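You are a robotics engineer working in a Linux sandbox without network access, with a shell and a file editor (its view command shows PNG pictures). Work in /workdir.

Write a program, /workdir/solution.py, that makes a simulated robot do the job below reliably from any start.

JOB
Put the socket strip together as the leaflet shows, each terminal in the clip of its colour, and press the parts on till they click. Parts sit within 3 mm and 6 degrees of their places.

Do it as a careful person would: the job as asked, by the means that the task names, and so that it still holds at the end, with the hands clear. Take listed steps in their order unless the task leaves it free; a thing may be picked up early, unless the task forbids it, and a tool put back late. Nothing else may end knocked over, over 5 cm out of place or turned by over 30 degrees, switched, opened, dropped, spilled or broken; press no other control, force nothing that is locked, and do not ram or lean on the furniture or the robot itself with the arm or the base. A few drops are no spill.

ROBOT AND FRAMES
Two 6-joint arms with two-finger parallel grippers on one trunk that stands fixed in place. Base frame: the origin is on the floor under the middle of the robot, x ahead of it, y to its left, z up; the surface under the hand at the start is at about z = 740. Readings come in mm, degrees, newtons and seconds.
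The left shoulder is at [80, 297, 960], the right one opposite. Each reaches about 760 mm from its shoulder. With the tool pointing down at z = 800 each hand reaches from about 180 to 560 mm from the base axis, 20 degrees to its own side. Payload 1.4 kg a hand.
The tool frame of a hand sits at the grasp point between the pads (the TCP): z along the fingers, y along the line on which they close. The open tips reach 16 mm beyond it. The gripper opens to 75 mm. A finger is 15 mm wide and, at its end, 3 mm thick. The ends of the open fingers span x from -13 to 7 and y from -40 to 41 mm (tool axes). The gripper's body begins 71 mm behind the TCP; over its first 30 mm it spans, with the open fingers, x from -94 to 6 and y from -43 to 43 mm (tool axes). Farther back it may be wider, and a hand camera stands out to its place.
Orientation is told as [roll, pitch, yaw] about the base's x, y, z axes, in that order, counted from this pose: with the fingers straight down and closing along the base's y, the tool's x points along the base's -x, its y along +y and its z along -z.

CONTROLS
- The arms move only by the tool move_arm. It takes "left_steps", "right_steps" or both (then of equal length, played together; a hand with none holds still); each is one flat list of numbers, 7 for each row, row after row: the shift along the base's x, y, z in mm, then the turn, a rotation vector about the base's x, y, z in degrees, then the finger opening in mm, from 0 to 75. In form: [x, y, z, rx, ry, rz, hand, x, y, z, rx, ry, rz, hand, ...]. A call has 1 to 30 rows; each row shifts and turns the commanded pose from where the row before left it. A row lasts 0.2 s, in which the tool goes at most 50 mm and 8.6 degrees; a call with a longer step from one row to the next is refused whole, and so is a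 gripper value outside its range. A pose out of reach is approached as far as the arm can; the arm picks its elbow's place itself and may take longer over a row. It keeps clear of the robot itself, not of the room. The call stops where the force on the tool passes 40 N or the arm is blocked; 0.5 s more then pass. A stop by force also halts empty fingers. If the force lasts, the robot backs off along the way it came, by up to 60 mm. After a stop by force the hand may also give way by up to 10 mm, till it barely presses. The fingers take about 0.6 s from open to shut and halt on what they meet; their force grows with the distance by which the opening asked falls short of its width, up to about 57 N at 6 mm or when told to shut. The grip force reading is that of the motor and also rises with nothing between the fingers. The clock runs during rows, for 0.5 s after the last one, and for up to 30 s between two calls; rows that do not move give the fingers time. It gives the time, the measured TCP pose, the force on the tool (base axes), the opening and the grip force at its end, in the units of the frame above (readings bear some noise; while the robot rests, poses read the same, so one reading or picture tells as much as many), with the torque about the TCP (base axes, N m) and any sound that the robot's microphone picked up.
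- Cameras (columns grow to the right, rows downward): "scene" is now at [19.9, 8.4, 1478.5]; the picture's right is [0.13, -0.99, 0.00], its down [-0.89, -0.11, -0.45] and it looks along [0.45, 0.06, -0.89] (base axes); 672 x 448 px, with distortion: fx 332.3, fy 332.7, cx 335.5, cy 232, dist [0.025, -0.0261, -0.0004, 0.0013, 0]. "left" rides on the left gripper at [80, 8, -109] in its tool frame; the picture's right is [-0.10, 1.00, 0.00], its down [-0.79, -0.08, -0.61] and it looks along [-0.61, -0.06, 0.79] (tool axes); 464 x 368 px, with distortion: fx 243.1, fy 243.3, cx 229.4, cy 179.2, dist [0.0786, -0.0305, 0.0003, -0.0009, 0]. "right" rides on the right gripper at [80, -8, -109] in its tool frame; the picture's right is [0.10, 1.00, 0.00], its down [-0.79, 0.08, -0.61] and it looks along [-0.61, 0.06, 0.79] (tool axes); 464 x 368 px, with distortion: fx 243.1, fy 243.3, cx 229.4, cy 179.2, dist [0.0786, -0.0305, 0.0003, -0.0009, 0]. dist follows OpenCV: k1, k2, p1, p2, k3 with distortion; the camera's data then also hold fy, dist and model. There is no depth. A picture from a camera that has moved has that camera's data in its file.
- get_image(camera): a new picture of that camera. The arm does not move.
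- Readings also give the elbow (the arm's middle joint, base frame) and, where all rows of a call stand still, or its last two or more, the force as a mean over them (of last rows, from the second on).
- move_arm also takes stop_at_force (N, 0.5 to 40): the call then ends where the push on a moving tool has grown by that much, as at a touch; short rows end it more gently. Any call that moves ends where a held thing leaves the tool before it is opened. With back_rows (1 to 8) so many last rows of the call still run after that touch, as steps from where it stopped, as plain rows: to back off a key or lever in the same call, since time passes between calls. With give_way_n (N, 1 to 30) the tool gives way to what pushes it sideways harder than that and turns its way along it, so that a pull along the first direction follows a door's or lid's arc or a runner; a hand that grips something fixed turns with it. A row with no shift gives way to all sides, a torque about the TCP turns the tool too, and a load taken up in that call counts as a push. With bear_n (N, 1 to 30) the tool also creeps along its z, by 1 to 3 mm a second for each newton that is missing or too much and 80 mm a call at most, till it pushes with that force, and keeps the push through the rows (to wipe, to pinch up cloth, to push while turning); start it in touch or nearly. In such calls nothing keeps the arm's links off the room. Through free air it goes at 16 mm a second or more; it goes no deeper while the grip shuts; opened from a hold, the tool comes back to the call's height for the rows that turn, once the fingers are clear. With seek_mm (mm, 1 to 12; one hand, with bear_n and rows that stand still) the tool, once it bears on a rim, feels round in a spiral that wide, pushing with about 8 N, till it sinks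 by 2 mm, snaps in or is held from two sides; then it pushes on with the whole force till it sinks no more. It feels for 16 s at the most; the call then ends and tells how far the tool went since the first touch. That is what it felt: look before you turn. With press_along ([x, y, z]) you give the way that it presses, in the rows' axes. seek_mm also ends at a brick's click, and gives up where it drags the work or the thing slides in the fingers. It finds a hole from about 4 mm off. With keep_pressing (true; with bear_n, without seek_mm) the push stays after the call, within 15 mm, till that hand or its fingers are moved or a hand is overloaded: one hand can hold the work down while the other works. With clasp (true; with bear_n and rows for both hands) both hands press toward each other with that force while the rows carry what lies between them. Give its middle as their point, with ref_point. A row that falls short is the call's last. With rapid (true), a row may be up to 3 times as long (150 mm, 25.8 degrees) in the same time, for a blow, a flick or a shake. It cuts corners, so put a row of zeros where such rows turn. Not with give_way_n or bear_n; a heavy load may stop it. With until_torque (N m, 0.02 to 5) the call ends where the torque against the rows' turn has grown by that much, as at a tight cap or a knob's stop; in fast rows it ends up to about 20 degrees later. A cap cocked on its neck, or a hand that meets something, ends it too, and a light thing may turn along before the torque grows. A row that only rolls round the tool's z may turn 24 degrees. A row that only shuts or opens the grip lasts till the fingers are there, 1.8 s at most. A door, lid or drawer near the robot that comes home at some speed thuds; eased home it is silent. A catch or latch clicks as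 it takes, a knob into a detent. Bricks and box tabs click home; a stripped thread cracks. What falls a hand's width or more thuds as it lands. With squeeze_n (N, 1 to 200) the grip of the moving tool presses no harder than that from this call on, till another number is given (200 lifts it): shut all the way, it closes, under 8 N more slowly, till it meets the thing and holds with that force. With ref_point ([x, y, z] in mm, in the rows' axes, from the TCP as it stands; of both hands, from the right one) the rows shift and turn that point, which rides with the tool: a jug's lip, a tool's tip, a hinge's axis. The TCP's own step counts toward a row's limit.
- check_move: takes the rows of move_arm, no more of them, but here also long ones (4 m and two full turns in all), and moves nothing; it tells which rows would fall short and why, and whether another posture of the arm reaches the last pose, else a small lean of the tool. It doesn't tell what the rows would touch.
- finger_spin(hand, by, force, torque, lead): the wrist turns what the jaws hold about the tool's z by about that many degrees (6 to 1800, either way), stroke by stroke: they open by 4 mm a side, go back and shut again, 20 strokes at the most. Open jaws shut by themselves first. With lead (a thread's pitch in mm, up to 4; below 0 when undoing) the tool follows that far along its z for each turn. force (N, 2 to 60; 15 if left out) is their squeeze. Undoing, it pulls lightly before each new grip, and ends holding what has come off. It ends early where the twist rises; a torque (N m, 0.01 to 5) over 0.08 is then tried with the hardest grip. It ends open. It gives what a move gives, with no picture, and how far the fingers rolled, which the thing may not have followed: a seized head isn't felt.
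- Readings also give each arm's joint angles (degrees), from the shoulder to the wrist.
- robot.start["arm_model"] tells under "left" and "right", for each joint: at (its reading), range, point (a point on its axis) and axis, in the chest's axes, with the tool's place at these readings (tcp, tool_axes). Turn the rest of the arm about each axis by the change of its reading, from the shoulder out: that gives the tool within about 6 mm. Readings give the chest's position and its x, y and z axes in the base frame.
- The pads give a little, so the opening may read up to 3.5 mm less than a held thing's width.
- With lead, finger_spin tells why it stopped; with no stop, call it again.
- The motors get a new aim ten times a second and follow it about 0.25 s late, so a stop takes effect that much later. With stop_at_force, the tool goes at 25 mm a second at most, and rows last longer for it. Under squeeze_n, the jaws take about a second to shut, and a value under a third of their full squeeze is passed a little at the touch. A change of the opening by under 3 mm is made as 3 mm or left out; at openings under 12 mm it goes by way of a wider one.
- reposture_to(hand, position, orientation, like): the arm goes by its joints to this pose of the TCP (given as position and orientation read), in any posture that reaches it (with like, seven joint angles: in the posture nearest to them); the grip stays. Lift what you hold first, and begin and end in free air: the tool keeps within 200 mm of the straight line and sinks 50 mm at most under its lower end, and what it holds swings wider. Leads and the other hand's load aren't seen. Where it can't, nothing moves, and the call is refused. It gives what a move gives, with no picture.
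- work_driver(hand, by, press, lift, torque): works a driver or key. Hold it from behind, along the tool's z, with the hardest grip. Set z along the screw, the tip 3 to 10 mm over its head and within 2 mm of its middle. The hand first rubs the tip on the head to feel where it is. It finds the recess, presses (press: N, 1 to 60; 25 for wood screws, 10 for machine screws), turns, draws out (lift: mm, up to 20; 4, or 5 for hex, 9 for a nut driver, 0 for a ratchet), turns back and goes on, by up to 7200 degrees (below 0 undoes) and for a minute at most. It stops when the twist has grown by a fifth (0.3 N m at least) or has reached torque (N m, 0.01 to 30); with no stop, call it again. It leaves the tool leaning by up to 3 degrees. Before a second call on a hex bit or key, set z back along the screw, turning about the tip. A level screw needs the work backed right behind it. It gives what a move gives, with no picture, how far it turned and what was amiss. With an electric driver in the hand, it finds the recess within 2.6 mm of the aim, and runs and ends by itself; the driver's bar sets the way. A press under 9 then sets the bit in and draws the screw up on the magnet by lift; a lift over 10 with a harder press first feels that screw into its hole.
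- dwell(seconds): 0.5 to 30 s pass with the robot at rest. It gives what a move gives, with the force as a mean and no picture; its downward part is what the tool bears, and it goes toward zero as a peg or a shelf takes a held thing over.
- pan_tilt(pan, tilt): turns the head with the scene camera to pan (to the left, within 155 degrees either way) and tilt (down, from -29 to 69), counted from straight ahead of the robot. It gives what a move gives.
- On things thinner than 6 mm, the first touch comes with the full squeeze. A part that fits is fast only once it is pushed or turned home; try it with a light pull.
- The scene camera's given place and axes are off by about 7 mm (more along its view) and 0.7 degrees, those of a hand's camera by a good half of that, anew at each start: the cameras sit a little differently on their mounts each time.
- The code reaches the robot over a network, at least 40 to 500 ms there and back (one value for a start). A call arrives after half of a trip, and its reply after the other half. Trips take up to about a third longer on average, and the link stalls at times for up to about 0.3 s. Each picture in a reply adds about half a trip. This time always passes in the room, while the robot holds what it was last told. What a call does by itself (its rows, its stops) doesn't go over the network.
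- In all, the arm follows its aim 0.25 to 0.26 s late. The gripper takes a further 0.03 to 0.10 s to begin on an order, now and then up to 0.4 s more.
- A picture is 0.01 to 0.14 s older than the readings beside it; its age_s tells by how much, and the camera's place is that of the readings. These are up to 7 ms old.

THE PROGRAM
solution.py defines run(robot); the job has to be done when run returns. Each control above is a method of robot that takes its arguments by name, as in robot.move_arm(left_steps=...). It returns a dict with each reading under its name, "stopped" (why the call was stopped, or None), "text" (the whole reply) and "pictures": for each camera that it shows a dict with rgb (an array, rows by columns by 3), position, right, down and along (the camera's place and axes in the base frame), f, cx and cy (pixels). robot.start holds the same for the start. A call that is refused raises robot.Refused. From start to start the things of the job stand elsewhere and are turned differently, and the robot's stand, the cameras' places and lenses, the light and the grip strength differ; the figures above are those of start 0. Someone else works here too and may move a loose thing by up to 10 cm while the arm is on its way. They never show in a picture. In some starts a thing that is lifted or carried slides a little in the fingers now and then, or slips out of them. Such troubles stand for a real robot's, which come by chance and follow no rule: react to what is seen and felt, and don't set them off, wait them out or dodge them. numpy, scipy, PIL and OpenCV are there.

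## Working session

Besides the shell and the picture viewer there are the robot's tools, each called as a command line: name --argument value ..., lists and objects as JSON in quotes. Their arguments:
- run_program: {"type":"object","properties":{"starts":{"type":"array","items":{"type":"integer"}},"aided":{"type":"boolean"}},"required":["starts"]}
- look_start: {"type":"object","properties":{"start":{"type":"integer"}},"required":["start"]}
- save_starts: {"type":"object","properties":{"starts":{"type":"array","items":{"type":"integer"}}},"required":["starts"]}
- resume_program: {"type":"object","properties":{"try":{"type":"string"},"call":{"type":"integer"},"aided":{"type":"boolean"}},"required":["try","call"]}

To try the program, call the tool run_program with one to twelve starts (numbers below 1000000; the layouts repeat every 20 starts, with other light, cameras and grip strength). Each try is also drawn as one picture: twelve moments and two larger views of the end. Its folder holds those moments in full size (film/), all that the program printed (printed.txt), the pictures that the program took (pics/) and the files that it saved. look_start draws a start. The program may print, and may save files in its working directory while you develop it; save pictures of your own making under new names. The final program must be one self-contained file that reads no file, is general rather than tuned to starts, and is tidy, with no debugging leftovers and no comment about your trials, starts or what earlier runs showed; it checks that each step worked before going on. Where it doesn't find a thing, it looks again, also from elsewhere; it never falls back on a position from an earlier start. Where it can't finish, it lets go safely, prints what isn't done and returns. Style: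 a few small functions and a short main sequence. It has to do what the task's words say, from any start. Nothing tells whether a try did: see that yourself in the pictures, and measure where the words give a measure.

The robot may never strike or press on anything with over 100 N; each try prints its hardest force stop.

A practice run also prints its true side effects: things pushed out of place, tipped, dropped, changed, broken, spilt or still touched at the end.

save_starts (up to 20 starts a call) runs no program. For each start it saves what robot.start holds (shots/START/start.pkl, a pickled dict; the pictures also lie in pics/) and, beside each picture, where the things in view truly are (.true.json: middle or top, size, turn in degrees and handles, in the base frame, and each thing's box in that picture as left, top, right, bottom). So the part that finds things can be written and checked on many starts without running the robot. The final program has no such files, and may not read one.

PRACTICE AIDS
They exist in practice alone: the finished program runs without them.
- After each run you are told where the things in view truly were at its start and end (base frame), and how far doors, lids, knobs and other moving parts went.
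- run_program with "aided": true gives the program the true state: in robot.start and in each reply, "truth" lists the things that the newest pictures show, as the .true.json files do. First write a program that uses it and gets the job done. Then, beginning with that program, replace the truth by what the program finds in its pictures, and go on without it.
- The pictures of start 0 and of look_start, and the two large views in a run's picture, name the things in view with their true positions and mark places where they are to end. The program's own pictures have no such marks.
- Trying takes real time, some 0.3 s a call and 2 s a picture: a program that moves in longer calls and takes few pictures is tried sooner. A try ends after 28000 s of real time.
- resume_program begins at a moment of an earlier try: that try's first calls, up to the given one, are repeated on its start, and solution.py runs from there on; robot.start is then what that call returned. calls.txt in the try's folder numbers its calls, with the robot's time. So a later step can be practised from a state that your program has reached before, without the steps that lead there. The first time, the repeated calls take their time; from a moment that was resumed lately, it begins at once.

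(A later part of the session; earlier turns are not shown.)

```bash
cd /workdir && cat src/c_vision.py src/d_find.py
```

```text
# ---------------------------------------------------------------- fitting shapes to pictures

FITS = 0.55    # the share of a shape's edges that a picture has to show


class Picture:
    def __init__(self, data):
        self.data = data
        self.rgb = data['rgb'].astype(np.float32)
        steps = np.diff(cv2.blur(self.rgb, (1, 5)), axis=1)
        self.grain = 0.5 + 2.5 * np.median(abs(steps.mean(2)))
        self.mask = np.zeros(self.rgb.shape[:2], np.uint8)
        self.pose = flat(*data['position'])
        axes = np.array([data['right'], data['down'], data['along']]).T
        self.pose[:3, :3] = Rotation.from_matrix(axes).as_matrix()

    def project(self, points):
        """The pixels of points that are given in the camera's frame."""
        k1, k2, p1, p2, k3 = self.data['dist']
        depth = np.maximum(points[..., 2], 1)
        x, y = points[..., 0] / depth, points[..., 1] / depth
        r = np.minimum(x * x + y * y, 2.5)
        gain = 1 + r * (k1 + r * (k2 + r * k3))
        u = x * gain + 2 * p1 * x * y + p2 * (r + 2 * x * x)
        v = y * gain + 2 * p2 * x * y + p1 * (r + 2 * y * y)
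        return np.stack([self.data['cx'] + self.data['f'] * u, self.data['cy'] + self.data['fy'] * v], -1)

    def shows(self, pixels):
        column, row = pixels.round().astype(int).T
        height, width = self.mask.shape
        inside = (column > 3) & (column < width - 4) & (row > 3) & (row < height - 4)
        inside[inside] = self.mask[row[inside], column[inside]] == 0
        return inside

    def normals(self, points, along):
        """Which way is across each edge in the picture, and how long a millimetre of it looks."""
        tangent = self.project(points + along) - self.project(points)
        return unit(tangent[:, ::-1] * [-1, 1]), norm(tangent, axis=1)


def sample(image, pixels, how=cv2.INTER_LINEAR):
    return cv2.remap(image, pixels.astype(np.float32), None, how, borderMode=cv2.BORDER_REPLICATE)


def cast(rays, shapes, poses, ground):
    """Depth, colour and face (0 to 2, or 3 for the ground) that rays from the camera meet."""
    depth, colour, face = np.full(len(rays), 9.0), np.tile(ground, (len(rays), 1)) * 1.0, np.full(len(rays), 3)
    for shape, T in zip(shapes, poses):
        slope = (1 / (rays @ T[:3, :3] + 1e-7)).T.astype(np.float32)
        ends = (shape.boxes[:, :2] - inv(T)[:3, 3].astype(np.float32))[..., None] * slope
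        enter, leave = np.minimum(ends[:, 0], ends[:, 1]), np.maximum(ends[:, 0], ends[:, 1]).min(1)
        reach = enter.max(1)
        reach[(reach > leave) | (reach < 0)] = 9
        hit = np.flatnonzero(reach.min(0) < depth)
        nearest = reach.argmin(0)[hit]
        depth[hit], colour[hit] = reach[nearest, hit], shape.boxes[nearest, 2]
        face[hit] = enter[nearest, :, hit].argmax(1)
    return depth, colour, face


def contrast(colours, faces):
    """The change of colour across edges that holds in any light; zero where there is none."""
    least, most = np.array([0.25, 0.25, 0.8, 0.6])[faces], np.array([0.85, 0.85, 1.3, 1.3])[faces]
    level, hue = norm(colours, axis=2), unit(colours)
    brighter = np.maximum(level * least - (level * most)[::-1], 0)
    change = (hue[0] - hue[1]) * (level * (least + most) / 2).mean(0)[:, None]
    change += (brighter[0] - brighter[1])[:, None] * unit(hue.sum(0))
    return unit(change) * (norm(change, axis=1) > 12)[:, None]


def shape_edges(picture, shapes, poses, ground):
    """The edge points in sight: their numbers, normals, changes of colour and weights."""
    points = np.vstack([apply(T, shape.points) for shape, T in zip(shapes, poses)])
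    along = np.vstack([shape.along @ T[:3, :3].T for shape, T in zip(shapes, poses)])
    index = np.flatnonzero(picture.shows(picture.project(points)) & (points[:, 2] > 0.6 * norm(points, axis=1)))
    points, along = points[index], along[index]
    aside = 0.3 * unit(np.cross(points, along))
    depths, colours, faces = map(np.array, zip(*(cast(points + s * aside, shapes, poses, ground) for s in (1, -1))))
    gap = (depths - 1) * norm(points, axis=1)
    real = (colours[0] != colours[1]).any(1) | (faces[0] != faces[1]) | (abs(gap[0] - gap[1]) > 3)
    keep = real & (gap.min(0) > -1.5)
    normal, length = picture.normals(points, along)
    return index[keep], normal[keep], contrast(colours, faces)[keep], np.minimum(length, 1)[keep]


def find_edges(picture, pixels, normal, change, reach):
    """How far along its normal each edge lies from its pixel, and how clear it is."""
    offsets = np.arange(-reach - 1, reach + 1.1, 0.5)
    line = pixels[:, None] + normal[:, None] * offsets[:, None]
    tangent = (normal[:, ::-1] * [1, -1])[:, None]
    profile = sum(sample(picture.rgb, line + k * tangent, cv2.INTER_CUBIC) for k in range(-2, 3)) / 5
    slope, known = profile[:, 2:] - profile[:, :-2], change.any(1)
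    strength = np.where(known[:, None], (slope * change[:, None]).sum(2), norm(slope, axis=2) * (reach <= 2))
    before, at, after, offsets = strength[:, :-2], strength[:, 1:-1], strength[:, 2:], offsets[2:-2]
    merit = at * (at >= before) * (at > after) * np.exp(-(offsets / reach) ** 2)
    best = np.arange(len(merit)), merit.argmax(1)
    fraction = 0.25 * (before - after)[best] / np.minimum((before - 2 * at + after)[best], -1e-3)
    grain = picture.grain * np.where(known, np.hypot(change.sum(1) / 1.8, 0.3), 1)
    clarity = np.clip((at[best] / grain - 0.8) / 4, 0, 1) * (merit[best] > 0) * np.where(known, 1, 0.3)
    return offsets[best[1]] + np.clip(fraction, -0.5, 0.5), clarity


def linearise(picture, points_at, x, index):
    """The pixels of some edge points, and how they move with each unknown."""
    pixels = picture.project(points_at(x)[index])
    moved = [picture.project(points_at(x + 0.01 * e)[index]) for e in np.eye(len(x))]
    return pixels, (np.stack(moved, -1) - pixels[..., None]) / 0.01


def rough_search(picture, points_at, edges_at, cov):
    """Tries many values of the unknowns, ever closer round the best ones."""
    random, root = np.random.default_rng(0), np.linalg.cholesky(cov)
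    best = np.zeros((1, len(cov)))
    for count, spread, width in ((3000, 1, 3), (1000, 0.4, 2.5), (700, 0.2, 2), (700, 0.08, 1.2)):
        index, normal, change, _ = edges_at(best[0])
        use = random.permutation(np.flatnonzero(change.any(1)))[:150]
        if len(use) < 5:
            break
        pixels, slopes = linearise(picture, points_at, best[0], index[use])
        trials = best[np.arange(count) % len(best)] + spread * random.normal(size=(count, len(cov))) @ root.T
        pixels = pixels + np.tensordot(trials - best[0], slopes, (1, 2))
        image = cv2.GaussianBlur(picture.rgb, (0, 0), width / 2.5)
        across = sample(image, pixels + width * normal[use]) - sample(image, pixels - width * normal[use])
        merit = np.tanh(np.einsum('tpc,pc->tp', across, change[use]) / 40).mean(1)
        merit -= 0.002 * (np.linalg.solve(root, trials.T) ** 2).sum(0)
        best = trials[np.argsort(-merit)[:int(12 * spread) + 1]]
    return best[0]


def align(picture, points_at, edges_at, cov, rough=True):
    """Fits unknowns of mean zero and covariance cov, so that points_at(x) lies on the picture's edges.

    Returns the unknowns, their new covariance, and for each edge point the weight
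    with which it was expected and with which it was found.
    """
    x = rough_search(picture, points_at, edges_at, cov) if rough else np.zeros(len(cov))
    prior = information = inv(cov)
    expected, found = np.zeros((2, len(points_at(x))))
    for reach in (5, 3, 2, 1.5):
        index, normal, change, weight = edges_at(x)
        if len(index) < 5:
            return x, cov, expected, found
        pixels, slopes = linearise(picture, points_at, x, index)
        offset, clarity = find_edges(picture, pixels, normal, change, reach)
        slopes, move = np.einsum('pk,pkx->px', normal, slopes), np.zeros(len(x))
        for _ in range(5):
            trust = weight * clarity / (1 + ((offset - slopes @ move) * 3 / reach) ** 2)
            information = prior + slopes.T @ (slopes * trust[:, None])
            move = np.linalg.solve(information, slopes.T @ (trust * offset) - prior @ x)
        x = x + move
    expected[index] = weight * change.any(1)
    found[index] = expected[index] * (clarity > 0.2) * (abs(offset - slopes @ move) < 0.8)
    return x, inv(information), expected, found


def fit_shapes(picture, shapes, poses_at, cov, ground, rough=True):
    """Fits shapes whose poses in the camera's frame are poses_at(x); also tells how well each fits."""
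    def points_at(x):
        return np.vstack([apply(T, shape.points) for shape, T in zip(shapes, poses_at(x))])

    def edges_at(x):
        return shape_edges(picture, shapes, poses_at(x), ground)

    x, cov, expected, found = align(picture, points_at, edges_at, cov, rough)
    starts = np.cumsum([0] + [len(shape.points) for shape in shapes[:-1]])
    return x, cov, np.add.reduceat(found, starts), np.add.reduceat(expected, starts)


# Corners of a finger in the tool's frame, with y counted outward from its pad.
FINGER = np.array([[6.3, 2.5, 14], [7.5, 6.5, -14.2], [7.55, 18.3, -42.9],
                   [6.3, 0, 14], [-7.7, 0, 14], [-37.6, 0.7, -25.1], [7.5, 0, -52], [7.5, 28, -52], [-60, 10, -52]])


def finger_corners(side, opening):
    return (FINGER + [0, opening / 2, 0]) * [1, side, 1]


def mask_gripper(picture, mount, opening):
    picture.mask[270:] = 1
    for side in (-1, 1):
        outline = picture.project(apply(inv(mount), finger_corners(side, opening)))
        cv2.fillConvexPoly(picture.mask, cv2.convexHull(outline.round().astype(np.int32)), 1)
    picture.mask = cv2.dilate(picture.mask, np.ones((7, 7), np.uint8))


def fit_mount(picture, mount, opening):
    """The camera's true pose in the tool's frame, from the outline of the open fingers."""
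    points, along, outward = [], [], []
    for side, (a, b, count, out) in itertools.product((-1, 1), ((0, 1, 10, 1), (1, 2, 16, 1), (3, 4, 6, -1),
                                                                (4, 5, 14, -1), (3, 0, 3, 0))):
        corners = finger_corners(side, opening)
        points += list(np.linspace(corners[a], corners[b], count + 2)[1:-1])
        along += [unit(corners[b] - corners[a])] * count
        outward += [(0, side * out, out == 0)] * count

    def points_at(x, shift=0):
        return apply(inv(mount @ pose(x)), np.array(points) + shift)

    def edges_at(x):
        normal, _ = picture.normals(points_at(x), points_at(x, along) - points_at(x))
        way = np.sign(((picture.project(points_at(x, outward)) - picture.project(points_at(x))) * normal).sum(1))
        return np.arange(len(way)), normal * way[:, None], unit(np.ones((len(way), 3))), np.full(len(way), 4.0)

    x, _, expected, found = align(picture, points_at, edges_at, np.diag([4, 4, 6, 0.3, 0.3, 0.3]) ** 2)
    return mount @ pose(x), found.sum() / expected.sum()


# ---------------------------------------------------------------- finding things by their looks

CELL = 2.5


def grid(middle, half):
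    """Points on the table round a middle."""
    x, y = (m + CELL * np.arange(-(h // CELL), h // CELL + 1) for m, h in zip(middle, half))
    return np.stack(np.meshgrid(x, y, [TABLE_TOP], indexing='ij'), -1)[:, :, 0]


def tones(rgb):
    """Colours on a scale on which brightness counts less than hue."""
    logs = np.log(np.maximum(rgb, 0) + 25, dtype=np.float32)
    return logs - 0.8 * logs.mean(-1, keepdims=True)


class TopView:
    """A picture laid out flat on the table."""

    def __init__(self, picture, camera, middle, half):
        self.eye, self.points = camera[:3, 3], grid(middle, half)
        seen = apply(inv(camera), self.points)
        pixels = picture.project(seen)
        self.shown = picture.shows(pixels.reshape(-1, 2)).reshape(pixels.shape[:2]) & (seen[..., 2] > 0)
        self.rgb = sample(picture.rgb, pixels)
        self.blur = 0.3 + (self.eye[2] - TABLE_TOP) / picture.data['f'] / CELL

    def render(self, shape, place, ground):
        """The cells round a shape at a place, and their colours."""
        corners = apply(place, shape.points) - self.eye
        corners = self.eye[:2] + corners[:, :2] * (TABLE_TOP - self.eye[2]) / corners[:, 2:]
        points = grid((corners.min(0) + corners.max(0)) / 2, np.ptp(corners, axis=0) / 2 + 10)
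        _, colour, face = cast(points.reshape(-1, 3) - self.eye, [shape], [flat(*-self.eye) @ place], ground)
        colour, face = colour.reshape(points.shape), face.reshape(points.shape[:2])
        shadow = cv2.GaussianBlur((face < 3) * 1.0, (0, 0), 8 / CELL)
        colour *= np.choose(face, (0.5, 0.5, 1, 1 - 0.7 * shadow))[..., None]
        grey = colour.mean(2, keepdims=True).repeat(3, 2)
        hue = cv2.GaussianBlur(colour - grey, (0, 0), 1.6 * self.blur)
        return points, cv2.GaussianBlur(grey, (0, 0), self.blur) + hue

    def search(self, shape, ground, yaws, allowed):
        """The best likeness of a shape among the allowed cells, and the pose that has it."""
        window = np.ix_(*(grown(allowed, shape.size.max() / 2 + 20).any(axis) for axis in (1, 0)))
        image = tones(np.where(self.shown[..., None], self.rgb, np.median(self.rgb[allowed], 0))[window])
        image, cells, allowed = image - image.mean((0, 1)), self.points[window], allowed[window]
        shrink, best = 1 - shape.size[2] / (self.eye[2] - TABLE_TOP), (0, None)
        for yaw in yaws:
            place = flat(*cells[allowed].mean(0)[:2], TRAY_FLOOR if ground == TRAY else TABLE_TOP, yaw)
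            points, rgb = self.render(shape, place, ground)
            template, size = tones(rgb) - tones(rgb).mean((0, 1)), rgb.shape[1::-1]
            shared = fftconvolve(image, template[::-1, ::-1], 'same', (0, 1)).sum(2) / np.prod(size)
            seen, wanted = (cv2.blur(image ** 2, size) - cv2.blur(image, size) ** 2).sum(2), template.var((0, 1)).sum()
            likeness = allowed * 2 * shared / (seen + wanted)
            if likeness.max() > best[0]:
                shift = cells.reshape(-1, 3)[likeness.argmax()] - points.mean((0, 1))
                best = likeness.max(), flat(*shift * shrink) @ place
        return best

    def trays(self):
        """The cells of the two green trays."""
        red, green, blue = np.moveaxis(cv2.GaussianBlur(self.rgb, (0, 0), 1) + 10, -1, 0)
        mask = ((green > 1.2 * red) & (green > 1.05 * blue) & self.shown).astype(np.uint8)
        outlines = cv2.findContours(mask, cv2.RETR_EXTERNAL, cv2.CHAIN_APPROX_SIMPLE)[0]
        return [self.inside(outline) for outline in sorted(outlines, key=cv2.contourArea)[-2:]]

    def under(self, thing, margin):
        return (abs(apply(inv(thing.pose), self.points)[..., :2]) < thing.shape.size[:2] / 2 + margin).all(2)

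    def inside(self, outline):
        return cv2.fillConvexPoly(np.zeros(self.shown.shape, np.uint8), cv2.convexHull(outline), 1) > 0


def grown(mask, x, y=None):
    """The cells within so many mm of a mask."""
    size = 2 * int(x / CELL) + 1, 2 * int((y or x) / CELL) + 1
    return cv2.dilate(mask.astype(np.uint8), np.ones(size, np.uint8)) > 0
```

```bash
cd /workdir && cat src/e_arm.py src/f_look.py
```

```text
# ---------------------------------------------------------------- the arms

JOINTS = [0, 1, 3, 4, 5, 6]
STIFFNESS = np.radians([80, 80, 80, 10, 10, 10])          # N m per degree
FRICTION = np.array([0.3, 1.2, 0.65, 0.5, 0.58, 0.5])     # how far a joint trails its aim
BACKLASH = np.array([0.19, 0, 0, 0.05, 0.1, 0.05])        # how far a link trails its motor
STILL = np.array([0.04, 0.05, 0.04, 0.08, 0.08, 0.15])    # smaller turns are not worth making
STRAIGHT = 14                                             # the elbow's reading when the arm is stretched
WIDE, TRAVEL = 75, 845                                    # the widest opening; a height clear of all parts


class Arm:
    """An arm that is aimed in true poses: it allows for friction, backlash and its readings' errors."""

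    def __init__(self, robot, side):
        self.robot, self.side, self.reply = robot, side, robot.start
        model, chest = robot.start['arm_model'][side], np.array(robot.start['chest position'])
        self.axes = unit(np.array(model['axis'])[JOINTS])
        self.pivots = np.array(model['point'])[JOINTS] + chest
        self.zero, self.limits = np.array(model['at'])[JOINTS], np.array(model['range'])[JOINTS]
        self.tool = self.pose_read()
        self.mount = inv(self.tool) @ Picture(robot.start['pictures'][side]).pose
        self.motors = self.links = self.aim = self.seen_at = self.zero
        self.origin, self.bias, self.bias_cov = np.eye(4), np.zeros(6), np.diag([1, 2.5, 2.5, 3, 2, 2.0]) ** 2
        self.sag, self.friction, self.way = np.zeros(6), FRICTION.copy(), np.zeros(6)
        self.opening, self.held, self.in_hand = WIDE, None, None
        self.calibrated = self.parked = self.clicked = False

    def pose_read(self):
        return pose_from_angles(self.reply[self.side + '_position'], self.reply[self.side + '_orientation'])

    def width(self):
        return self.reply[self.side + '_gripper_width']

    def forward(self, joints):
        """The tool's pose, and its shift and turn per degree of each joint."""
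        T, axes, pivots = np.eye(4), [], []
        for axis, pivot, angle in zip(self.axes, self.pivots, joints - self.zero):
            axes.append(T[:3, :3] @ axis)
            pivots.append(apply(T, pivot))
            turn = pose([0, 0, 0, *(axis * angle)])
            turn[:3, 3] = pivot - apply(turn, pivot)
            T = T @ turn
        T = T @ self.tool
        return T, np.hstack([np.radians(np.cross(axes, T[:3, 3] - pivots)), axes]).T

    def pose(self, correction=0):
        return self.origin @ self.forward(self.links + self.bias + correction)[0]

    def heading(self, place):
        return np.degrees(np.arctan2(*(place[:2] - self.pivots[0, :2])[::-1]))

    def solve(self, goal, margin=0):
        """The joint angles for a true pose, or None where it is out of reach."""
        goal = inv(self.origin) @ goal
        outward = self.heading(goal[:3, 3])
        joints = np.array([outward, 30, 70, 75, 90, wrap(angles_of(goal)[2] - outward)])
        joints[[0, 5]] *= np.sign(self.axes[[0, 5], 2])
        for _ in range(14):
            T, slopes = self.forward(joints)
            error = step(T, goal)
            if norm(error) < 0.005:
                joints = joints - self.bias
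                inside = (joints > self.limits[:, 0] + margin) & (joints < self.limits[:, 1] - margin)
                return joints if inside.all() and joints[2] > STRAIGHT + 8 else None
            move = np.linalg.solve(slopes, error)
            joints = joints + move / max(1, abs(move).max() / 25)
        return None

    def send(self, aims, rest=2):
        """Leads the commanded joint angles through the aims and takes the new readings."""
        rows, poses = [], [self.forward(aim)[0] for aim in [self.aim] + aims]
        for row in map(step, poses, poses[1:]):
            count = int(max(norm(row[:3]) / 49, norm(row[3:]) / 8.5)) + 1
            rows += [row / count] * count
        rows += [np.zeros(6)] * rest
        self.aim, self.parked, width = aims[-1] if aims else self.aim, False, self.width()
        for first in range(0, len(rows), 30):
            numbers = [float(number) for row in rows[first:first + 30] for number in (*row, self.opening)]
            self.reply = self.robot.move_arm(**{self.side + '_steps': numbers})
            self.clicked |= 'snap' in str(self.reply.get('heard'))
            log('!!', self.reply.get('heard'), self.reply['stopped']) if self.reply.get('heard') or self.reply['stopped'] else 0
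            if self.reply['stopped']:
                break
        coarse = np.array(self.reply[self.side + '_joint angles'])[JOINTS]
        T, slopes = self.forward(coarse)
        self.motors = coarse + np.clip(np.linalg.solve(slopes, step(T, self.pose_read())), -0.3, 0.3)
        self.links = np.clip(self.links, self.motors - BACKLASH, self.motors + BACKLASH)
        if self.reply['stopped']:
            self.aim = self.motors
        if self.held and self.width() < width - 3:
            self.held = None
            raise Mishap('it slipped out of the fingers')

    def follow(self, poses, touch=False):
        """Moves the tool through true poses, first taking up each joint's friction where it turns round."""
        links, way, aims = self.links, self.way, [self.aim]
        for target in map(self.solve, poses):
            if target is None:
                raise Mishap('it is out of reach')
            moves = abs(target - links) > STILL
            way = np.where(moves, np.sign(target - links), way)
            lead = self.sag + way * (self.friction + BACKLASH)
            if len(aims) == 1 and (way != self.way).any():
                aims.append(np.where(moves, links + lead, aims[-1]))
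            aims.append(np.where(moves, target + lead, aims[-1]))
            links = np.where(moves, target, links)
        self.way = way
        self.send(aims[1:])
        if not touch:
            if self.reply['stopped']:
                raise Mishap('the arm was stopped on its way')
            error = (self.aim - self.motors - self.sag - way * self.friction) * (aims[-1] != aims[0])
            self.sag = self.sag + 0.25 * error
            self.friction = self.friction + 0.08 * error * way

    def go(self, goal, pace=35, touch=False):
        """Moves straight to the goal, at so many mm a row; the wrist turns the way that its range allows."""
        ends = np.array([np.r_[T[:3, 3], angles_of(T)] for T in (self.pose(), goal)])
        for end in ends:
            end[5] = self.heading(end) + wrap(end[5] - self.heading(end))
        way = ends[1] - ends[0]
        count = int(max(norm(way[:3]) / pace, norm(way[3:]) / 7.5)) + 1
        self.follow([pose_from_angles(at[:3], at[3:]) for at in np.linspace(*ends, count + 1)[1:]], touch)

    def travel(self, goal):
        """Rises, crosses over at the goal's height and arrives there."""
        if goal[2, 3] > self.pose()[2, 3] + 5:
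            self.go(at_height(self.pose(), min(goal[2, 3], TRAVEL)), 15)
        self.go(goal)

    def park(self):
        """Leaves the bench to the other arm and to the scene camera."""
        if not self.parked:
            self.travel(hand_pose(flat(240, 470 * np.sign(self.pivots[0, 1]), 950), 0))
            self.parked = True

    def bear(self, force):
        """Bears straight down on what the tool touches, with about so many newtons."""
        lead = -force * np.degrees(self.forward(self.links + self.bias)[1][2]) / 1000 / STIFFNESS
        self.way = np.sign(lead) * (abs(lead) > 1)
        self.send(list(np.linspace(self.aim, self.motors + self.sag + lead + self.way * self.friction, 4)[1:]))

    def grip(self, opening):
        self.opening = min(opening, WIDE)
        self.send([], rest=5)

    def picture(self):
        return Picture(self.robot.get_image(camera=self.side)['pictures'][self.side])


# ---------------------------------------------------------------- looking with a hand's camera

def hand_picture(arm):
    picture = arm.picture()
    mask_gripper(picture, arm.mount, arm.width())
    return picture


def look(arm, thing, shift, turn, slide=0.2, seated=None, picture=None):
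    """Corrects the poses of the arm, of a thing and of the held part from a picture.

    Shift, turn and slide say how unsure they are. Tells how well the thing fits the picture,
    and how well the held part does, or else a part that is seated on the thing.
    """
    picture = picture or hand_picture(arm)
    shapes, spread = [thing.shape], [shift, shift, turn]
    if arm.held or seated:
        shapes.append((arm.held or seated).shape)
        spread += [slide, 0.3, slide, 0.3, slide, 0.3]

    def poses_at(x):
        place = inv(arm.pose(x[:6]) @ arm.mount) @ thing.pose @ flat(x[6], x[7], 0, x[8])
        if arm.held:
            return [place, inv(arm.mount) @ pose(x[9:]) @ arm.in_hand]
        return [place, place @ seated.pose @ pose(x[9:])] if seated else [place]

    cov = np.diag([0] * 6 + spread) ** 2.0
    cov[:6, :6] = arm.bias_cov + np.diag(0.08 + 0.01 * abs(arm.links - arm.seen_at)) ** 2
    x, cov, found, expected = fit_shapes(picture, shapes, poses_at, cov, thing.ground())
    scores = found / (expected + 3)
    debug(picture, shapes, poses_at(x), thing.ground(), thing.kind.name, x, scores, expected)
    if scores[0] > FITS:
        arm.bias, arm.bias_cov, arm.seen_at = arm.bias + x[:6], cov[:6, :6], arm.links
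        thing.pose = thing.pose @ flat(x[6], x[7], 0, x[8])
    if arm.held and scores[1] > FITS:
        arm.in_hand = pose(x[9:]) @ arm.in_hand
    return scores


def watch(arm, thing, shift, turn):
    """Looks at a thing, and makes sure that it is still there."""
    if look(arm, thing, shift, turn)[0] <= FITS:
        raise Mishap(f'the {thing.kind.name} is not where it was')


def sight(arm, thing):
    """Finds a part below the hand, where its place is known only roughly."""
    picture, yaw = hand_picture(arm), yaw_of(thing.pose)
    view = TopView(picture, arm.pose() @ arm.mount, thing.pose[:2, 3], np.full(2, thing.shape.size.max() / 2 + 70))
    if not thing.kind.bar and thing.kind is not HOUSING:
        yaws = yaw + np.arange(-40, 41, 10) if thing.kind is SOCKET else yaw + np.arange(-90, 90, 10)
        likeness, place = view.search(thing.shape, thing.ground(), yaws, view.under(thing, 25))
        log('   sight', likeness, step(thing.pose, place) if likeness else '')
        thing.pose = place if likeness > 0.4 else thing.pose
    if look(arm, thing, 6, 5, picture=picture)[0] <= FITS:
        raise Mishap(f'the {thing.kind.name} is not where it was')


def calibrate(arm, things):
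    """Learns the errors of the arm's readings and of its camera's place from views of the long things."""
    offsets, arm.origin, arm.opening = [], np.eye(4), WIDE
    for thing in things:
        copy, seen = Thing(thing.kind, thing.pose), False
        copy.shape = thing.shape
        for crosswise in (True, False):
            views = [at_height(copy.pose @ grasp, TRAVEL + 20) for grasp, _ in grasps(thing.kind, crosswise)]
            view = next((view for view in views if stretch(arm, view) < np.inf), None)
            if view is None:
                continue
            arm.travel(view)
            picture = arm.picture()
            mount, score = fit_mount(picture, arm.mount, arm.width())
            log('mount', score, mount[:3, 3])
            arm.mount = mount if score > FITS else arm.mount
            mask_gripper(picture, arm.mount, arm.width())
            seen |= look(arm, copy, *((3, 1) if seen else (12, 4)), picture=picture)[0] > FITS
        offsets += [thing.pose[:2, 3] - copy.pose[:2, 3]] * int(seen)
    if not offsets:
        raise Mishap(f'the {arm.side} hand sees nothing that it knows')
    arm.origin, arm.calibrated = flat(*np.mean(offsets, 0)), True
    log('calibrated', arm.side, arm.bias, offsets)
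```

```bash
cd /workdir && cat src/g_work.py src/h_main.py
```

```text
# ---------------------------------------------------------------- taking, putting and inserting

# Where a part is aimed, ahead of and beside its seat, each time it lands on the rim.
NUDGES = [(0, 0), (0, 0), (0, 0), (1, 0), (-1, 0), (0, 0.8), (0, -0.8), (0, 0), (2, 0), (-2, 0), (1, 1), (-1, -1)]


def grasps(kind, crosswise=False):
    """The tool's poses in a thing's frame, each with the width between the pads.

    A crosswise grasp serves only to move the thing; it takes a frame by a crossbar.
    """
    turn = kind.turn + 90 * crosswise
    bars = (-27, 27) if crosswise and kind.bar else (0,)
    width = kind.bar if crosswise and kind.bar else kind.shape.size[1 - turn // 90 % 2]
    for lean, x, half in itertools.product((15, 25, 35) if crosswise else (15, 20, 25), bars, (0, 180)):
        yield hand_pose(flat(x, 0, kind.hold, turn + half), lean) @ flat(z=-10), width


def stretch(arm, goal):
    """How awkward it is for the arm to work at a pose; infinite where it is too far."""
    joints = arm.solve(at_height(goal, max(goal[2, 3], TRAVEL)), margin=7)
    if joints is None or joints[2] < STRAIGHT + 27:
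        return np.inf
    return (max(0, STRAIGHT + 55 - joints[2]) + abs(angles_of(goal)[1])) / 10


def carry(arm, place, clearance):
    """Carries the held thing to above a place, its underside so high over the table."""
    arm.travel(at_height(place, TABLE_TOP + clearance) @ inv(arm.in_hand))


def pick(arm, thing, grasp, width):
    arm.opening = min(width + 24, WIDE)
    arm.travel(at_height(thing.pose @ grasp, TRAVEL))
    sight(arm, thing)
    arm.go(raised(thing.pose @ grasp, 24), 12)
    watch(arm, thing, 2, 2)
    for _ in range(3):
        arm.go(thing.pose @ grasp, 6)
        watch(arm, thing, 1.5, 1.5)
        log('grasp err', step(arm.pose(), thing.pose @ grasp))
        if norm(step(arm.pose(), thing.pose @ grasp)[:3]) < 1.3:
            break
    arm.grip(0)
    log('closed', arm.width(), width)
    if not width - 4 < arm.width() < width + 2:
        arm.grip(width + 24)
        raise Mishap('the grasp missed')
    seen = inv(arm.pose()) @ thing.pose
    arm.held, arm.in_hand = thing, pose([0, 0, 0, 0, turn_of(seen @ grasp)[1], 0]) @ inv(grasp)
    arm.in_hand[[0, 2], 3] = seen[[0, 2], 3]


def release(arm):
    arm.held = None
    arm.grip(arm.width() + 6)
    arm.go(raised(arm.pose(), 25), 8)


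def put(arm, place, clearance):
    """Sets the held thing down."""
    carry(arm, place, clearance)
    arm.go(raised(place, 12) @ inv(arm.in_hand), 12)
    arm.go(raised(place, -2) @ inv(arm.in_hand), 3, touch=True)
    arm.held.pose = place
    release(arm)


def miss(arm, strip, seat):
    """How far the held part is from its seat, in the strip's axes."""
    return step(seat, inv(strip.pose) @ arm.pose() @ arm.in_hand)


def land(arm, strip, seat, nudge):
    """Lowers the held part onto its seat's mouth, and tells whether it went in."""
    lead_in = arm.held.kind.lead_in
    tool = seat @ inv(arm.in_hand)
    ahead = unit(tool[:2, 0])
    shift = ahead * nudge[0] + ahead[::-1] * [-1, 1] * nudge[1]
    path = [strip.pose @ flat(*shift, lead_in + z) @ tool for z in (11, 8, 5, 2, -1, -4.5)]
    arm.follow(path[:3])
    log('   near', step(path[2], arm.pose()))
    arm.follow(path[3:], touch=True)
    watch(arm, strip, 1.5, 0.7)
    error = miss(arm, strip, seat)
    log('LAND', arm.held.kind.name, nudge, error, arm.reply[arm.side + '_wrist_force'])
    if error[2] < lead_in - 2:
        return True
    if abs(error[:2] @ tool[:2, 1]) < 1.2 and error[2] < lead_in + 2.8:
        ray = apply(arm.in_hand, arm.held.shape.size * [0, 0, 0.5]) - arm.mount[:3, 3]
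        arm.in_hand = flat(*ray * (lead_in - error[2]) / (tool[2, :3] @ ray)) @ arm.in_hand
    return False


def press(arm, strip, seat):
    """Pushes the held part down, harder and harder, and tells whether it went home."""
    kind, start = arm.held.kind, arm.pose()
    arm.follow([raised(start, -z) for z in np.arange(3, max(miss(arm, strip, seat)[2], 1) + 3, 3)], touch=True)
    log('DOWN', miss(arm, strip, seat), arm.reply[arm.side + '_wrist_force'])
    for force in (10, 15, 20, 25, 29) if kind.clicks else (10, 15):
        if not arm.clicked:
            arm.bear(force)
            log('BEAR', force, miss(arm, strip, seat), arm.reply[arm.side + '_wrist_force'], arm.clicked)
    arm.bear(0)
    look(arm, strip, 2, 1, 0.5)
    log('HOME', miss(arm, strip, seat))
    return arm.clicked or not kind.clicks and miss(arm, strip, seat)[2] < 3


def insert(arm, strip, seat, clearance):
    def hover():
        return strip.pose @ raised(seat, kind.lead_in + 14) @ inv(arm.in_hand)

    kind, arm.clicked = arm.held.kind, False
    carry(arm, strip.pose @ seat, clearance)
    if look(arm, strip, 8, 4, 0.7)[0] <= FITS:
        raise Mishap('the housing is not where it was')
    for nudge in NUDGES:
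        arm.go(hover(), 8)
        watch(arm, strip, 2, 1)
        if land(arm, strip, seat, nudge) and press(arm, strip, seat):
            break
        arm.go(raised(arm.pose(), max(kind.lead_in + 4 - miss(arm, strip, seat)[2], 4)), 5, touch=True)
    else:
        raise Mishap('it does not go in')
    release(arm)
    arm.go(at_height(arm.pose(), max(TRAVEL, arm.pose()[2, 3])), 15)
    seated = look(arm, strip, 3, 1.5, 0.5, seated=Thing(kind, flat(*seat[:3, 3])))[1]
    log('SEATED', seated)
    if not arm.clicked and seated <= FITS:
        raise Mishap('it did not stay in its place')


# ---------------------------------------------------------------- the job

class Bench:
    """What the robot knows of the bench, and which arm does what."""

    def __init__(self, robot):
        self.robot, self.arms = robot, [Arm(robot, side) for side in ('left', 'right')]
        self.strip = Thing(HOUSING)
        self.loose = [Thing(kind) for kind in LEAFLET for _ in kind.seats]
        self.view = self.trays = self.gap = None

    def survey(self, pan):
        """Finds the trays, the housing and the loose parts with the scene camera."""
        for arm in self.arms:
            arm.park()
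        self.robot.pan_tilt(pan=pan, tilt=60)
        picture = Picture(self.robot.get_image(camera='scene')['pictures']['scene'])
        view = self.view = TopView(picture, picture.pose, (450, 60), (300, 700))
        trays = view.trays()
        if len(trays) < 2:
            raise Mishap('the trays are not in sight')
        self.trays = trays[0] | trays[1]
        self.gap = view.inside(cv2.findNonZero(self.trays.astype(np.uint8))) & ~self.trays
        zones = [(trays[0], TRAY), (trays[1], TRAY), (grown(self.gap | self.trays, 40) & ~self.trays, TABLE)]
        open_cells = view.shown.copy()
        for thing in [self.strip] + self.loose[::-1]:
            yaws = range(-180, 180 if thing is self.strip else 0, 6 if thing.shape.size[0] > 100 else 15)
            finds = [view.search(thing.shape, ground, yaws, zone & open_cells)
                     for zone, ground in zones[2 * (thing is self.strip):]]
            likeness, place = max(finds, key=lambda find: find[0])
            thing.pose = place if likeness > 0.45 else None
            log('survey', thing.kind.name, likeness, place[:3, 3], yaw_of(place))
            if thing.pose is not None:
                open_cells &= ~view.under(thing, 12)
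        if self.strip.pose is None:
            raise Mishap('the housing is not in sight')

    def found(self, kind=None):
        return [part for part in self.loose if part.pose is not None and kind in (None, part.kind)]

    def clearance(self):
        return max(self.strip.shape.size[2], 38) + 22

    def use(self, arm):
        for other in self.arms:
            if other is not arm:
                other.park()
        if not arm.calibrated:
            calibrate(arm, [part for part in self.found() if part.kind.bar] + [self.strip])

    def spots(self, thing):
        """Flat, free places for a thing whose length lies along the base's y."""
        blocked = ~grown(self.trays | self.gap, 5 if thing is self.strip else 28)
        blocked |= grown(self.trays, 6) & grown(~self.trays, 10)
        for other in self.found() + [self.strip]:
            blocked |= self.view.under(other, 4) & (other is not thing)
        free = ~grown(blocked, thing.shape.size[1] / 2 + 22, thing.shape.size[0] / 2 + 12)
        free &= ~self.trays | (thing is not self.strip)
        points = np.where(self.trays[..., None], self.view.points + [0, 0, TRAY_FLOOR - TABLE_TOP], self.view.points)
        return [flat(*point, -90) for point in points[::3, ::3][free[::3, ::3]]]

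    def plan(self, kind, start, ends, crosswise=(False,)):
        """The easiest way for one arm to take a thing from its place to one of the ends, or None."""
        plans = []
        for arm, across in itertools.product(self.arms, crosswise):
            for grasp, width in grasps(kind, across):
                taking = stretch(arm, start @ grasp) + across
                if taking < np.inf and width < WIDE - 8:
                    plans += [(taking + stretch(arm, end @ grasp) + abs(turn_of(end @ inv(start))[2]) // 120 * 3,
                               arm, grasp, width, end) for end in ends]
        return min((plan for plan in plans if plan[0] < np.inf), key=lambda plan: plan[0], default=None)

    def insertion(self, kind, start, seat):
        return self.plan(kind, start, [self.strip.pose @ seat @ flat(yaw=half) for half in (0, 180)])

    def move(self, thing, spots, suits):
        """Moves a thing to the first of the spots that suits and is in reach, and tells whether it did."""
        for spot in spots[:300:3]:
            halves = (0,) if thing is self.strip else (0, 180)
            plan = suits(spot) and self.plan(thing.kind, thing.pose, [spot @ flat(yaw=h) for h in halves], (False, True))
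            if plan:
                _, arm, grasp, width, end = plan
                log('=== move', thing.kind.name, arm.side, plan[0], thing.pose[:2, 3], end[:2, 3], angles_of(thing.pose @ grasp))
                self.use(arm)
                pick(arm, thing, grasp, width)
                put(arm, end, self.clearance())
                return True
        return False

    def farthest(self, place, arms):
        return max(norm(place[:2, 3] - arm.pivots[0, :2]) for arm in arms)

    def reached(self, place, arm):
        """The kinds of parts that an arm can put on a housing at this place."""
        return [kind for kind in LEAFLET if all(
            any(stretch(arm, place @ seat @ grasp) < np.inf for grasp, _ in grasps(kind)) for seat in kind.seats)]

    def bring_housing(self):
        """Moves the housing nearer where that lets the arms put on the parts of their own trays."""
        def served(place):
            left, right = (self.reached(place, arm) for arm in self.arms)
            return (set(left + right) == set(LEAFLET)) + (GROMMET in left) + (SOCKET in right)

        now = served(self.strip.pose)
        half = flat(yaw=180 * (yaw_of(self.strip.pose) > 0))
        spots = sorted((spot @ half for spot in self.spots(self.strip)), key=lambda s: self.farthest(s, self.arms))
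        log('served', now, served(spots[0]) if spots else None)
        if now < 3:
            self.move(self.strip, spots[:4], lambda spot: served(spot) > now)

    def relay(self, part, seat):
        """Moves a part to where the arm that reaches its seat can take it."""
        arms = [min(self.arms, key=lambda arm: self.farthest(place, [arm])) for place in (part.pose, self.strip.pose @ seat)]
        spots = sorted(self.spots(part), key=lambda spot: max(self.farthest(spot, arms), 380)
                       + 0.1 * norm(step(spot, part.pose)[:2]))
        if not self.move(part, spots, lambda spot: self.insertion(part.kind, spot, seat)):
            raise Mishap('no arm can bring it to its place')

    def fit(self, kind, seat):
        """Puts a part of a kind on its seat."""
        def plans():
            return [(plan, part) for part in self.found(kind) if (plan := self.insertion(kind, part.pose, seat))]

        if not self.found(kind):
            raise Mishap('it is not in sight')
        if not plans():
            self.relay(min(self.found(kind), key=lambda part: norm(step(part.pose, self.strip.pose)[:2])), seat)
        (cost, arm, grasp, width, end), part = min(plans(), key=lambda item: item[0][0])
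        log('=== fit', kind.name, arm.side, cost, angles_of(part.pose @ grasp), angles_of(end @ grasp))
        seat = inv(self.strip.pose) @ end
        self.use(arm)
        pick(arm, part, grasp, width)
        insert(arm, self.strip, seat, self.clearance())
        self.loose.remove(part)
        self.strip.add(kind, seat)

    def let_go(self):
        """Puts back what a hand still holds."""
        for arm in self.arms:
            if arm.held:
                put(arm, arm.held.pose, self.clearance())

    def attempt(self, name, action, *arguments):
        """Does a step, and after a mishap looks at the bench anew and does it again."""
        for count, pan in enumerate((5, 5, 5, 20, -10, 5)):
            try:
                if count or self.view is None:
                    self.let_go()
                    self.survey(pan)
                action(*arguments)
                return True
            except (Mishap, self.robot.Refused) as mishap:
                print(f'{name}: {mishap}')
                log('MISHAP', name, mishap)
        return False


def run(robot):
    bench = Bench(robot)
    steps = [('housing', bench.bring_housing)]
    steps += [(kind.name, bench.fit, kind, seat) for kind in LEAFLET for seat in kind.seats]
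    while steps and bench.attempt(*steps[0]):
        steps.pop(0)
    bench.attempt('hands', bench.let_go)
    for arm in bench.arms:
        arm.park()
    print('not done: ' + ', '.join(name for name, *_ in steps) if steps else 'the socket strip is together')
```

```bash
cd /workdir && cat dev/build.sh dev/x5.py dev/dbg.py dev/sm.py dev/ld.py dev/lg.sh dev/sub.py dev/v.py; ls dev runs | head -100
```

```text
#!/bin/bash
cd /workdir; cat src/[a-y]_*.py dev/dbg.py > solution.py
if [ -n "$2" ]; then python -c "
import zlib,base64,sys
print('BLOB =',base64.b64encode(zlib.compress(open('$2','rb').read())))" >> solution.py; fi
cat dev/$1 >> solution.py; python -c "import solution"
_attempt = Bench.attempt
def attempt(self, name, action, *a):
    checkpoint(str(12 - len(self.loose)), self)
    return _attempt(self, name, action, *a)
Bench.attempt = attempt
if 'BLOB' in globals():
    def run(robot):
        bench = restore(BLOB)
        steps = [(kind.name, bench.fit, kind, seat) for kind in LEAFLET for seat in kind.seats][12 - len(bench.loose):]
        while steps and bench.attempt(*steps[0]):
            steps.pop(0)
        bench.let_go()
        for arm in bench.arms: arm.park()
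        print('left', len(steps))
run = harness(run)
# ---- development aids
import pickle, sys, traceback
np.set_printoptions(linewidth=200, suppress=True, precision=2)
class Rec:
    def __init__(s, robot):
        s.r = robot; s.start = robot.start; s.Refused = robot.Refused; s.n = 0; s.log = []; s.t = 0
    def __getattr__(s, name):
        if name.startswith('__'): raise AttributeError(name)
        def call(**kw):
            o = getattr(s.r, name)(**kw); s.n += 1; s.t = o.get('time', s.t)
            s.log.append((s.n, name, kw, {k: v for k, v in o.items() if k != 'pictures'}))
            return o
        return call
REC = [None]; LOG = []; SHOTS = []
def log(*a):
    LOG.append(f'[{REC[0].n if REC[0] else 0}] ' + ' '.join(f'{x:.2f}' if isinstance(x, float) else str(x) for x in a))
def debug(picture, shapes, poses, ground, name, x, scores, expected):
    log('   fit', len(SHOTS), name, x, 'score', scores, expected.round())
    SHOTS.append((REC[0].n, name, picture.data, picture.mask, [s.boxes for s in shapes], poses, ground))
LAGS = []
def lagged(arm, aims, before, touch, links):
    LAGS.append(dict(n=REC[0].n, side=arm.side, moved=aims[-1] != aims[0], way=arm.way, lag=arm.aim - arm.motors, before=before, q=arm.motors, touch=touch, rows=len(aims), err=arm.links - links, held=arm.held and arm.held.kind.name))
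class _P(pickle.Pickler):
    def persistent_id(s, o):
        if isinstance(o, Rec): return 'robot'
        if isinstance(o, type) and globals().get(o.__name__) is o: return 'class ' + o.__name__
        if isinstance(o, Shape):
            for k, v in globals().items():
                if v is o: return 'class ' + k
            for i, v in enumerate([HOUSING] + LEAFLET):
                if v.shape is o: return 'shape %d' % i
        if isinstance(o, Kind): return 'kind %d' % ([HOUSING] + LEAFLET).index(o)
    def reducer_override(s, o):
        if not isinstance(o, type) and globals().get(type(o).__name__) is type(o) and hasattr(o, '__dict__'):
            return object.__new__, (type(o),), o.__dict__
        return NotImplemented
class _U(pickle.Unpickler):
    def persistent_load(s, p):
        if p == 'robot': return REC[0]
        if p[0] == 'c': return globals()[p[6:]]
        k = ([HOUSING] + LEAFLET)[int(p.split()[1])]
        return k if p[0] == 'k' else k.shape
def checkpoint(name, state):
    with open(f'ck_{name}_{REC[0].n}.pkl', 'wb') as f: _P(f).dump(state)
    log('checkpoint', name)
def restore(blob):
    import io, base64, zlib
    return _U(io.BytesIO(zlib.decompress(base64.b64decode(blob)))).load()
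def show(a, tag=''):
    r = a.reply
    log(tag, 'pose', a.pose()[:3, 3], angles_of(a.pose()), 'lag', a.aim - a.motors, 'F', r[a.side + '_wrist_force'], 'w', a.width(), r['stopped'] or '', [l for l in r['text'].split('\n') if 'sound' in l or 'click' in l or 'reach' in l] or '')
def harness(main):
    def run(robot):
        REC[0] = Rec(robot); LOG.clear(); SHOTS.clear(); LAGS.clear()
        try: main(REC[0])
        except Exception: traceback.print_exc(file=sys.stdout)
        open('log.txt', 'w').write('\n'.join(LOG) + '\n')
        pickle.dump(LAGS, open('lags.pkl', 'wb')); pickle.dump(SHOTS, open('fits.pkl', 'wb')); pickle.dump(REC[0].log, open('calls.pkl', 'wb'))
    return run
def truth(robot, name):
    return [flat(*t['centre'][:2], t['foot_top_z'][0], t['yaw']) for t in robot.start['truth'] if name in t['name'] and 'tray' not in t['name']]
# sm.py run : one line per attempt
import sys,glob,re
for d in sorted(glob.glob(f'/workdir/runs/{sys.argv[1]}*')):
    print('##',d.split('/')[-1]);line=''
    for l in open(d+'/log.txt'):
        l=l.strip();n=l.split(' ')[0]
        if '===' in l:
            if line: print(line)
            w=l.split();line=' '.join([n]+[x for x in w[2:6] if x[0].isalpha()])+': '
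        elif 'LAND' in l: line+='L'
        elif 'DOWN' in l: line+='d'
        elif 'BEAR' in l and 'True' in l: line+='!'+l.split()[2]+' '
        elif 'SEATED' in l: line+=' s'+l.split()[2]
        elif 'MISHAP' in l: line+=' '+n+' M:'+l.split('MISHAP')[1]
        elif '!!' in l and 'snap None' not in l: line+=' <'+l[:60]+'>'
    print(line)
# ld.py run [from to] : landings against the truth
import sys,glob,pickle,re,numpy as np
np.set_printoptions(linewidth=200,suppress=True,precision=1,formatter={'float':lambda x:'%5.1f'%x})
d=glob.glob(f'/workdir/runs/{sys.argv[1]}*')[0];C={n:o for n,_,_,o in pickle.load(open(d+'/calls.pkl','rb'))}
lo,hi=(int(sys.argv[2]),int(sys.argv[3])) if len(sys.argv)>2 else (0,1e9)
S={'brown':([-50],4),'green':([0],4),'blue':([50],4),'grommet':([-93.5,93.5],14),'carrier':([0],32),'socket':([-54,54],30),'switch':([0],30),'rocker':([-12,12],51),'cover':([0],46)}
N={'brown':'brown terminal','green':'green terminal','blue':'blue terminal','socket':'socket module','switch':'switch module'}
def tru(n,k):
    T=C[n].get('truth') or [];H=[t for t in T if 'housing' in t['name']]
    if not H: return ''
    H=H[0];a=np.radians(H['yaw']);R=np.array([[np.cos(a),np.sin(a)],[-np.sin(a),np.cos(a)]])
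    P=[t for t in T if N.get(k,k) in t['name'] and 'tray' not in t['name'] and np.hypot(*(np.array(t['centre'][:2])-H['centre'][:2]))<120]
    if not P: return ''
    t=max(P,key=lambda t:t['foot_top_z'][0]);p=R@(np.array(t['centre'][:2])-H['centre'][:2])
    x=min(S[k][0],key=lambda x:abs(x-p[0]))
    return f"T{np.array([p[0]-x,p[1],t['foot_top_z'][0]-740-S[k][1]])} yaw {(t['yaw']-H['yaw']+45)%90-45:.0f} tilt {t['tilt']}"
near=sc=''
for l in open(d+'/log.txt'):
    n=int(l[1:l.index(']')])
    if not lo<=n<=hi: continue
    A=[np.array([float(x) for x in s.replace(',',' ').split()]) for s in re.findall(r'\[([-\d\., e]+)\]',l[l.index(']'):])]
    if '===' in l: print(l.strip()[:100]);k=l.split()[3]
    elif ' near ' in l: near=A[0][:3]
    elif re.search(r' fit \d',l): sc=l.split()[2]+' '+' '.join('%.2f'%x for x in A[1])
    elif 'LAND' in l: print(n,re.search(r'\(.*\)',l).group().ljust(10),'near',near,'est',A[0][[0,1,2,5]],'F%4.1f'%A[1][2],tru(n,k),'|',sc)
    elif 'HOME' in l: print(n,'HOME'.ljust(35),'est',A[0][[0,1,2,5]],'     ',tru(n,k),'|',sc)
#!/bin/bash
d=$(ls -d /workdir/runs/$1*); grep -v ' fit [0-9]\|grasp err\|checkpoint\|closed\|sight\|survey\|mount\|DOWN\|BEAR.*False\|snap None\| near ' $d/log.txt | cut -c1-${2:-140}
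def sub(f,a,b):
    f='/workdir/'+f;s=open(f).read(); assert s.count(a)==1,(f,a,s.count(a)); open(f,'w').write(s.replace(a,b))
# usage: v.py run scale idx...   draws fits
import sys,pickle,glob
a=sys.argv[1:];__name__='x';exec(open('/workdir/dev/t1.py').read())
F=pickle.load(open(glob.glob(f'/workdir/runs/{a[0]}*')[0]+'/fits.pkl','rb'));sc=float(a[1]);ims=[]
crop=None;raw=False
for k in a[2:]:
    if k[0]=='c': crop=[int(x) for x in k[1:].split(',')] if k[1:] else None;continue
    if k=='r': raw=not raw;continue
    n,name,d,mask,boxes,poses,g=F[int(k)];p=Picture(d);p.mask=mask
    hand=d['rgb'].shape[1]<500
    im=overlay(p,[Shape(b) for b in boxes],poses,g,sc,None if crop else 15,hand)
    if raw: im=cv2.resize(np.ascontiguousarray(d['rgb']),None,fx=sc,fy=sc,interpolation=cv2.INTER_CUBIC);im=im[::-1,::-1] if hand else im
    if crop: im=im[int(crop[1]*sc):int(crop[3]*sc),int(crop[0]*sc):int(crop[2]*sc)]
    im=np.ascontiguousarray(im);cv2.putText(im,k,(3,14),0,.5,(0,255,255),1);ims.append(im)
tile(ims,'/workdir/pics/m0.png',1600)
dev:
base.py
build.sh
calls.py
d2.py
d3.py
d4.py
d5.py
d6.py
d7.py
dbg.py
dims.py
f2.py
fric.py
j2.py
jl.py
lay.py
ld.py
lg.sh
lib.py
mont.py
p3.py
plan.py
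reach.py
refit.py
sm.py
sub.py
t1.py
tr.py
v.py
vis.py
x1.py
x2.py
x3.py
x4.py
x5.py
x6.py

runs:
002_start0
003_start0
004_start0
005_start0
006_start0
007_start0
008_start0
009_start0
009_start3
010_start3
011_start0
012_start14
013_start14
014_start14
015_start14
016_start5
017_start5
018_start14
018_start5
019_start5
020_start5
021_start14
021_start5
```

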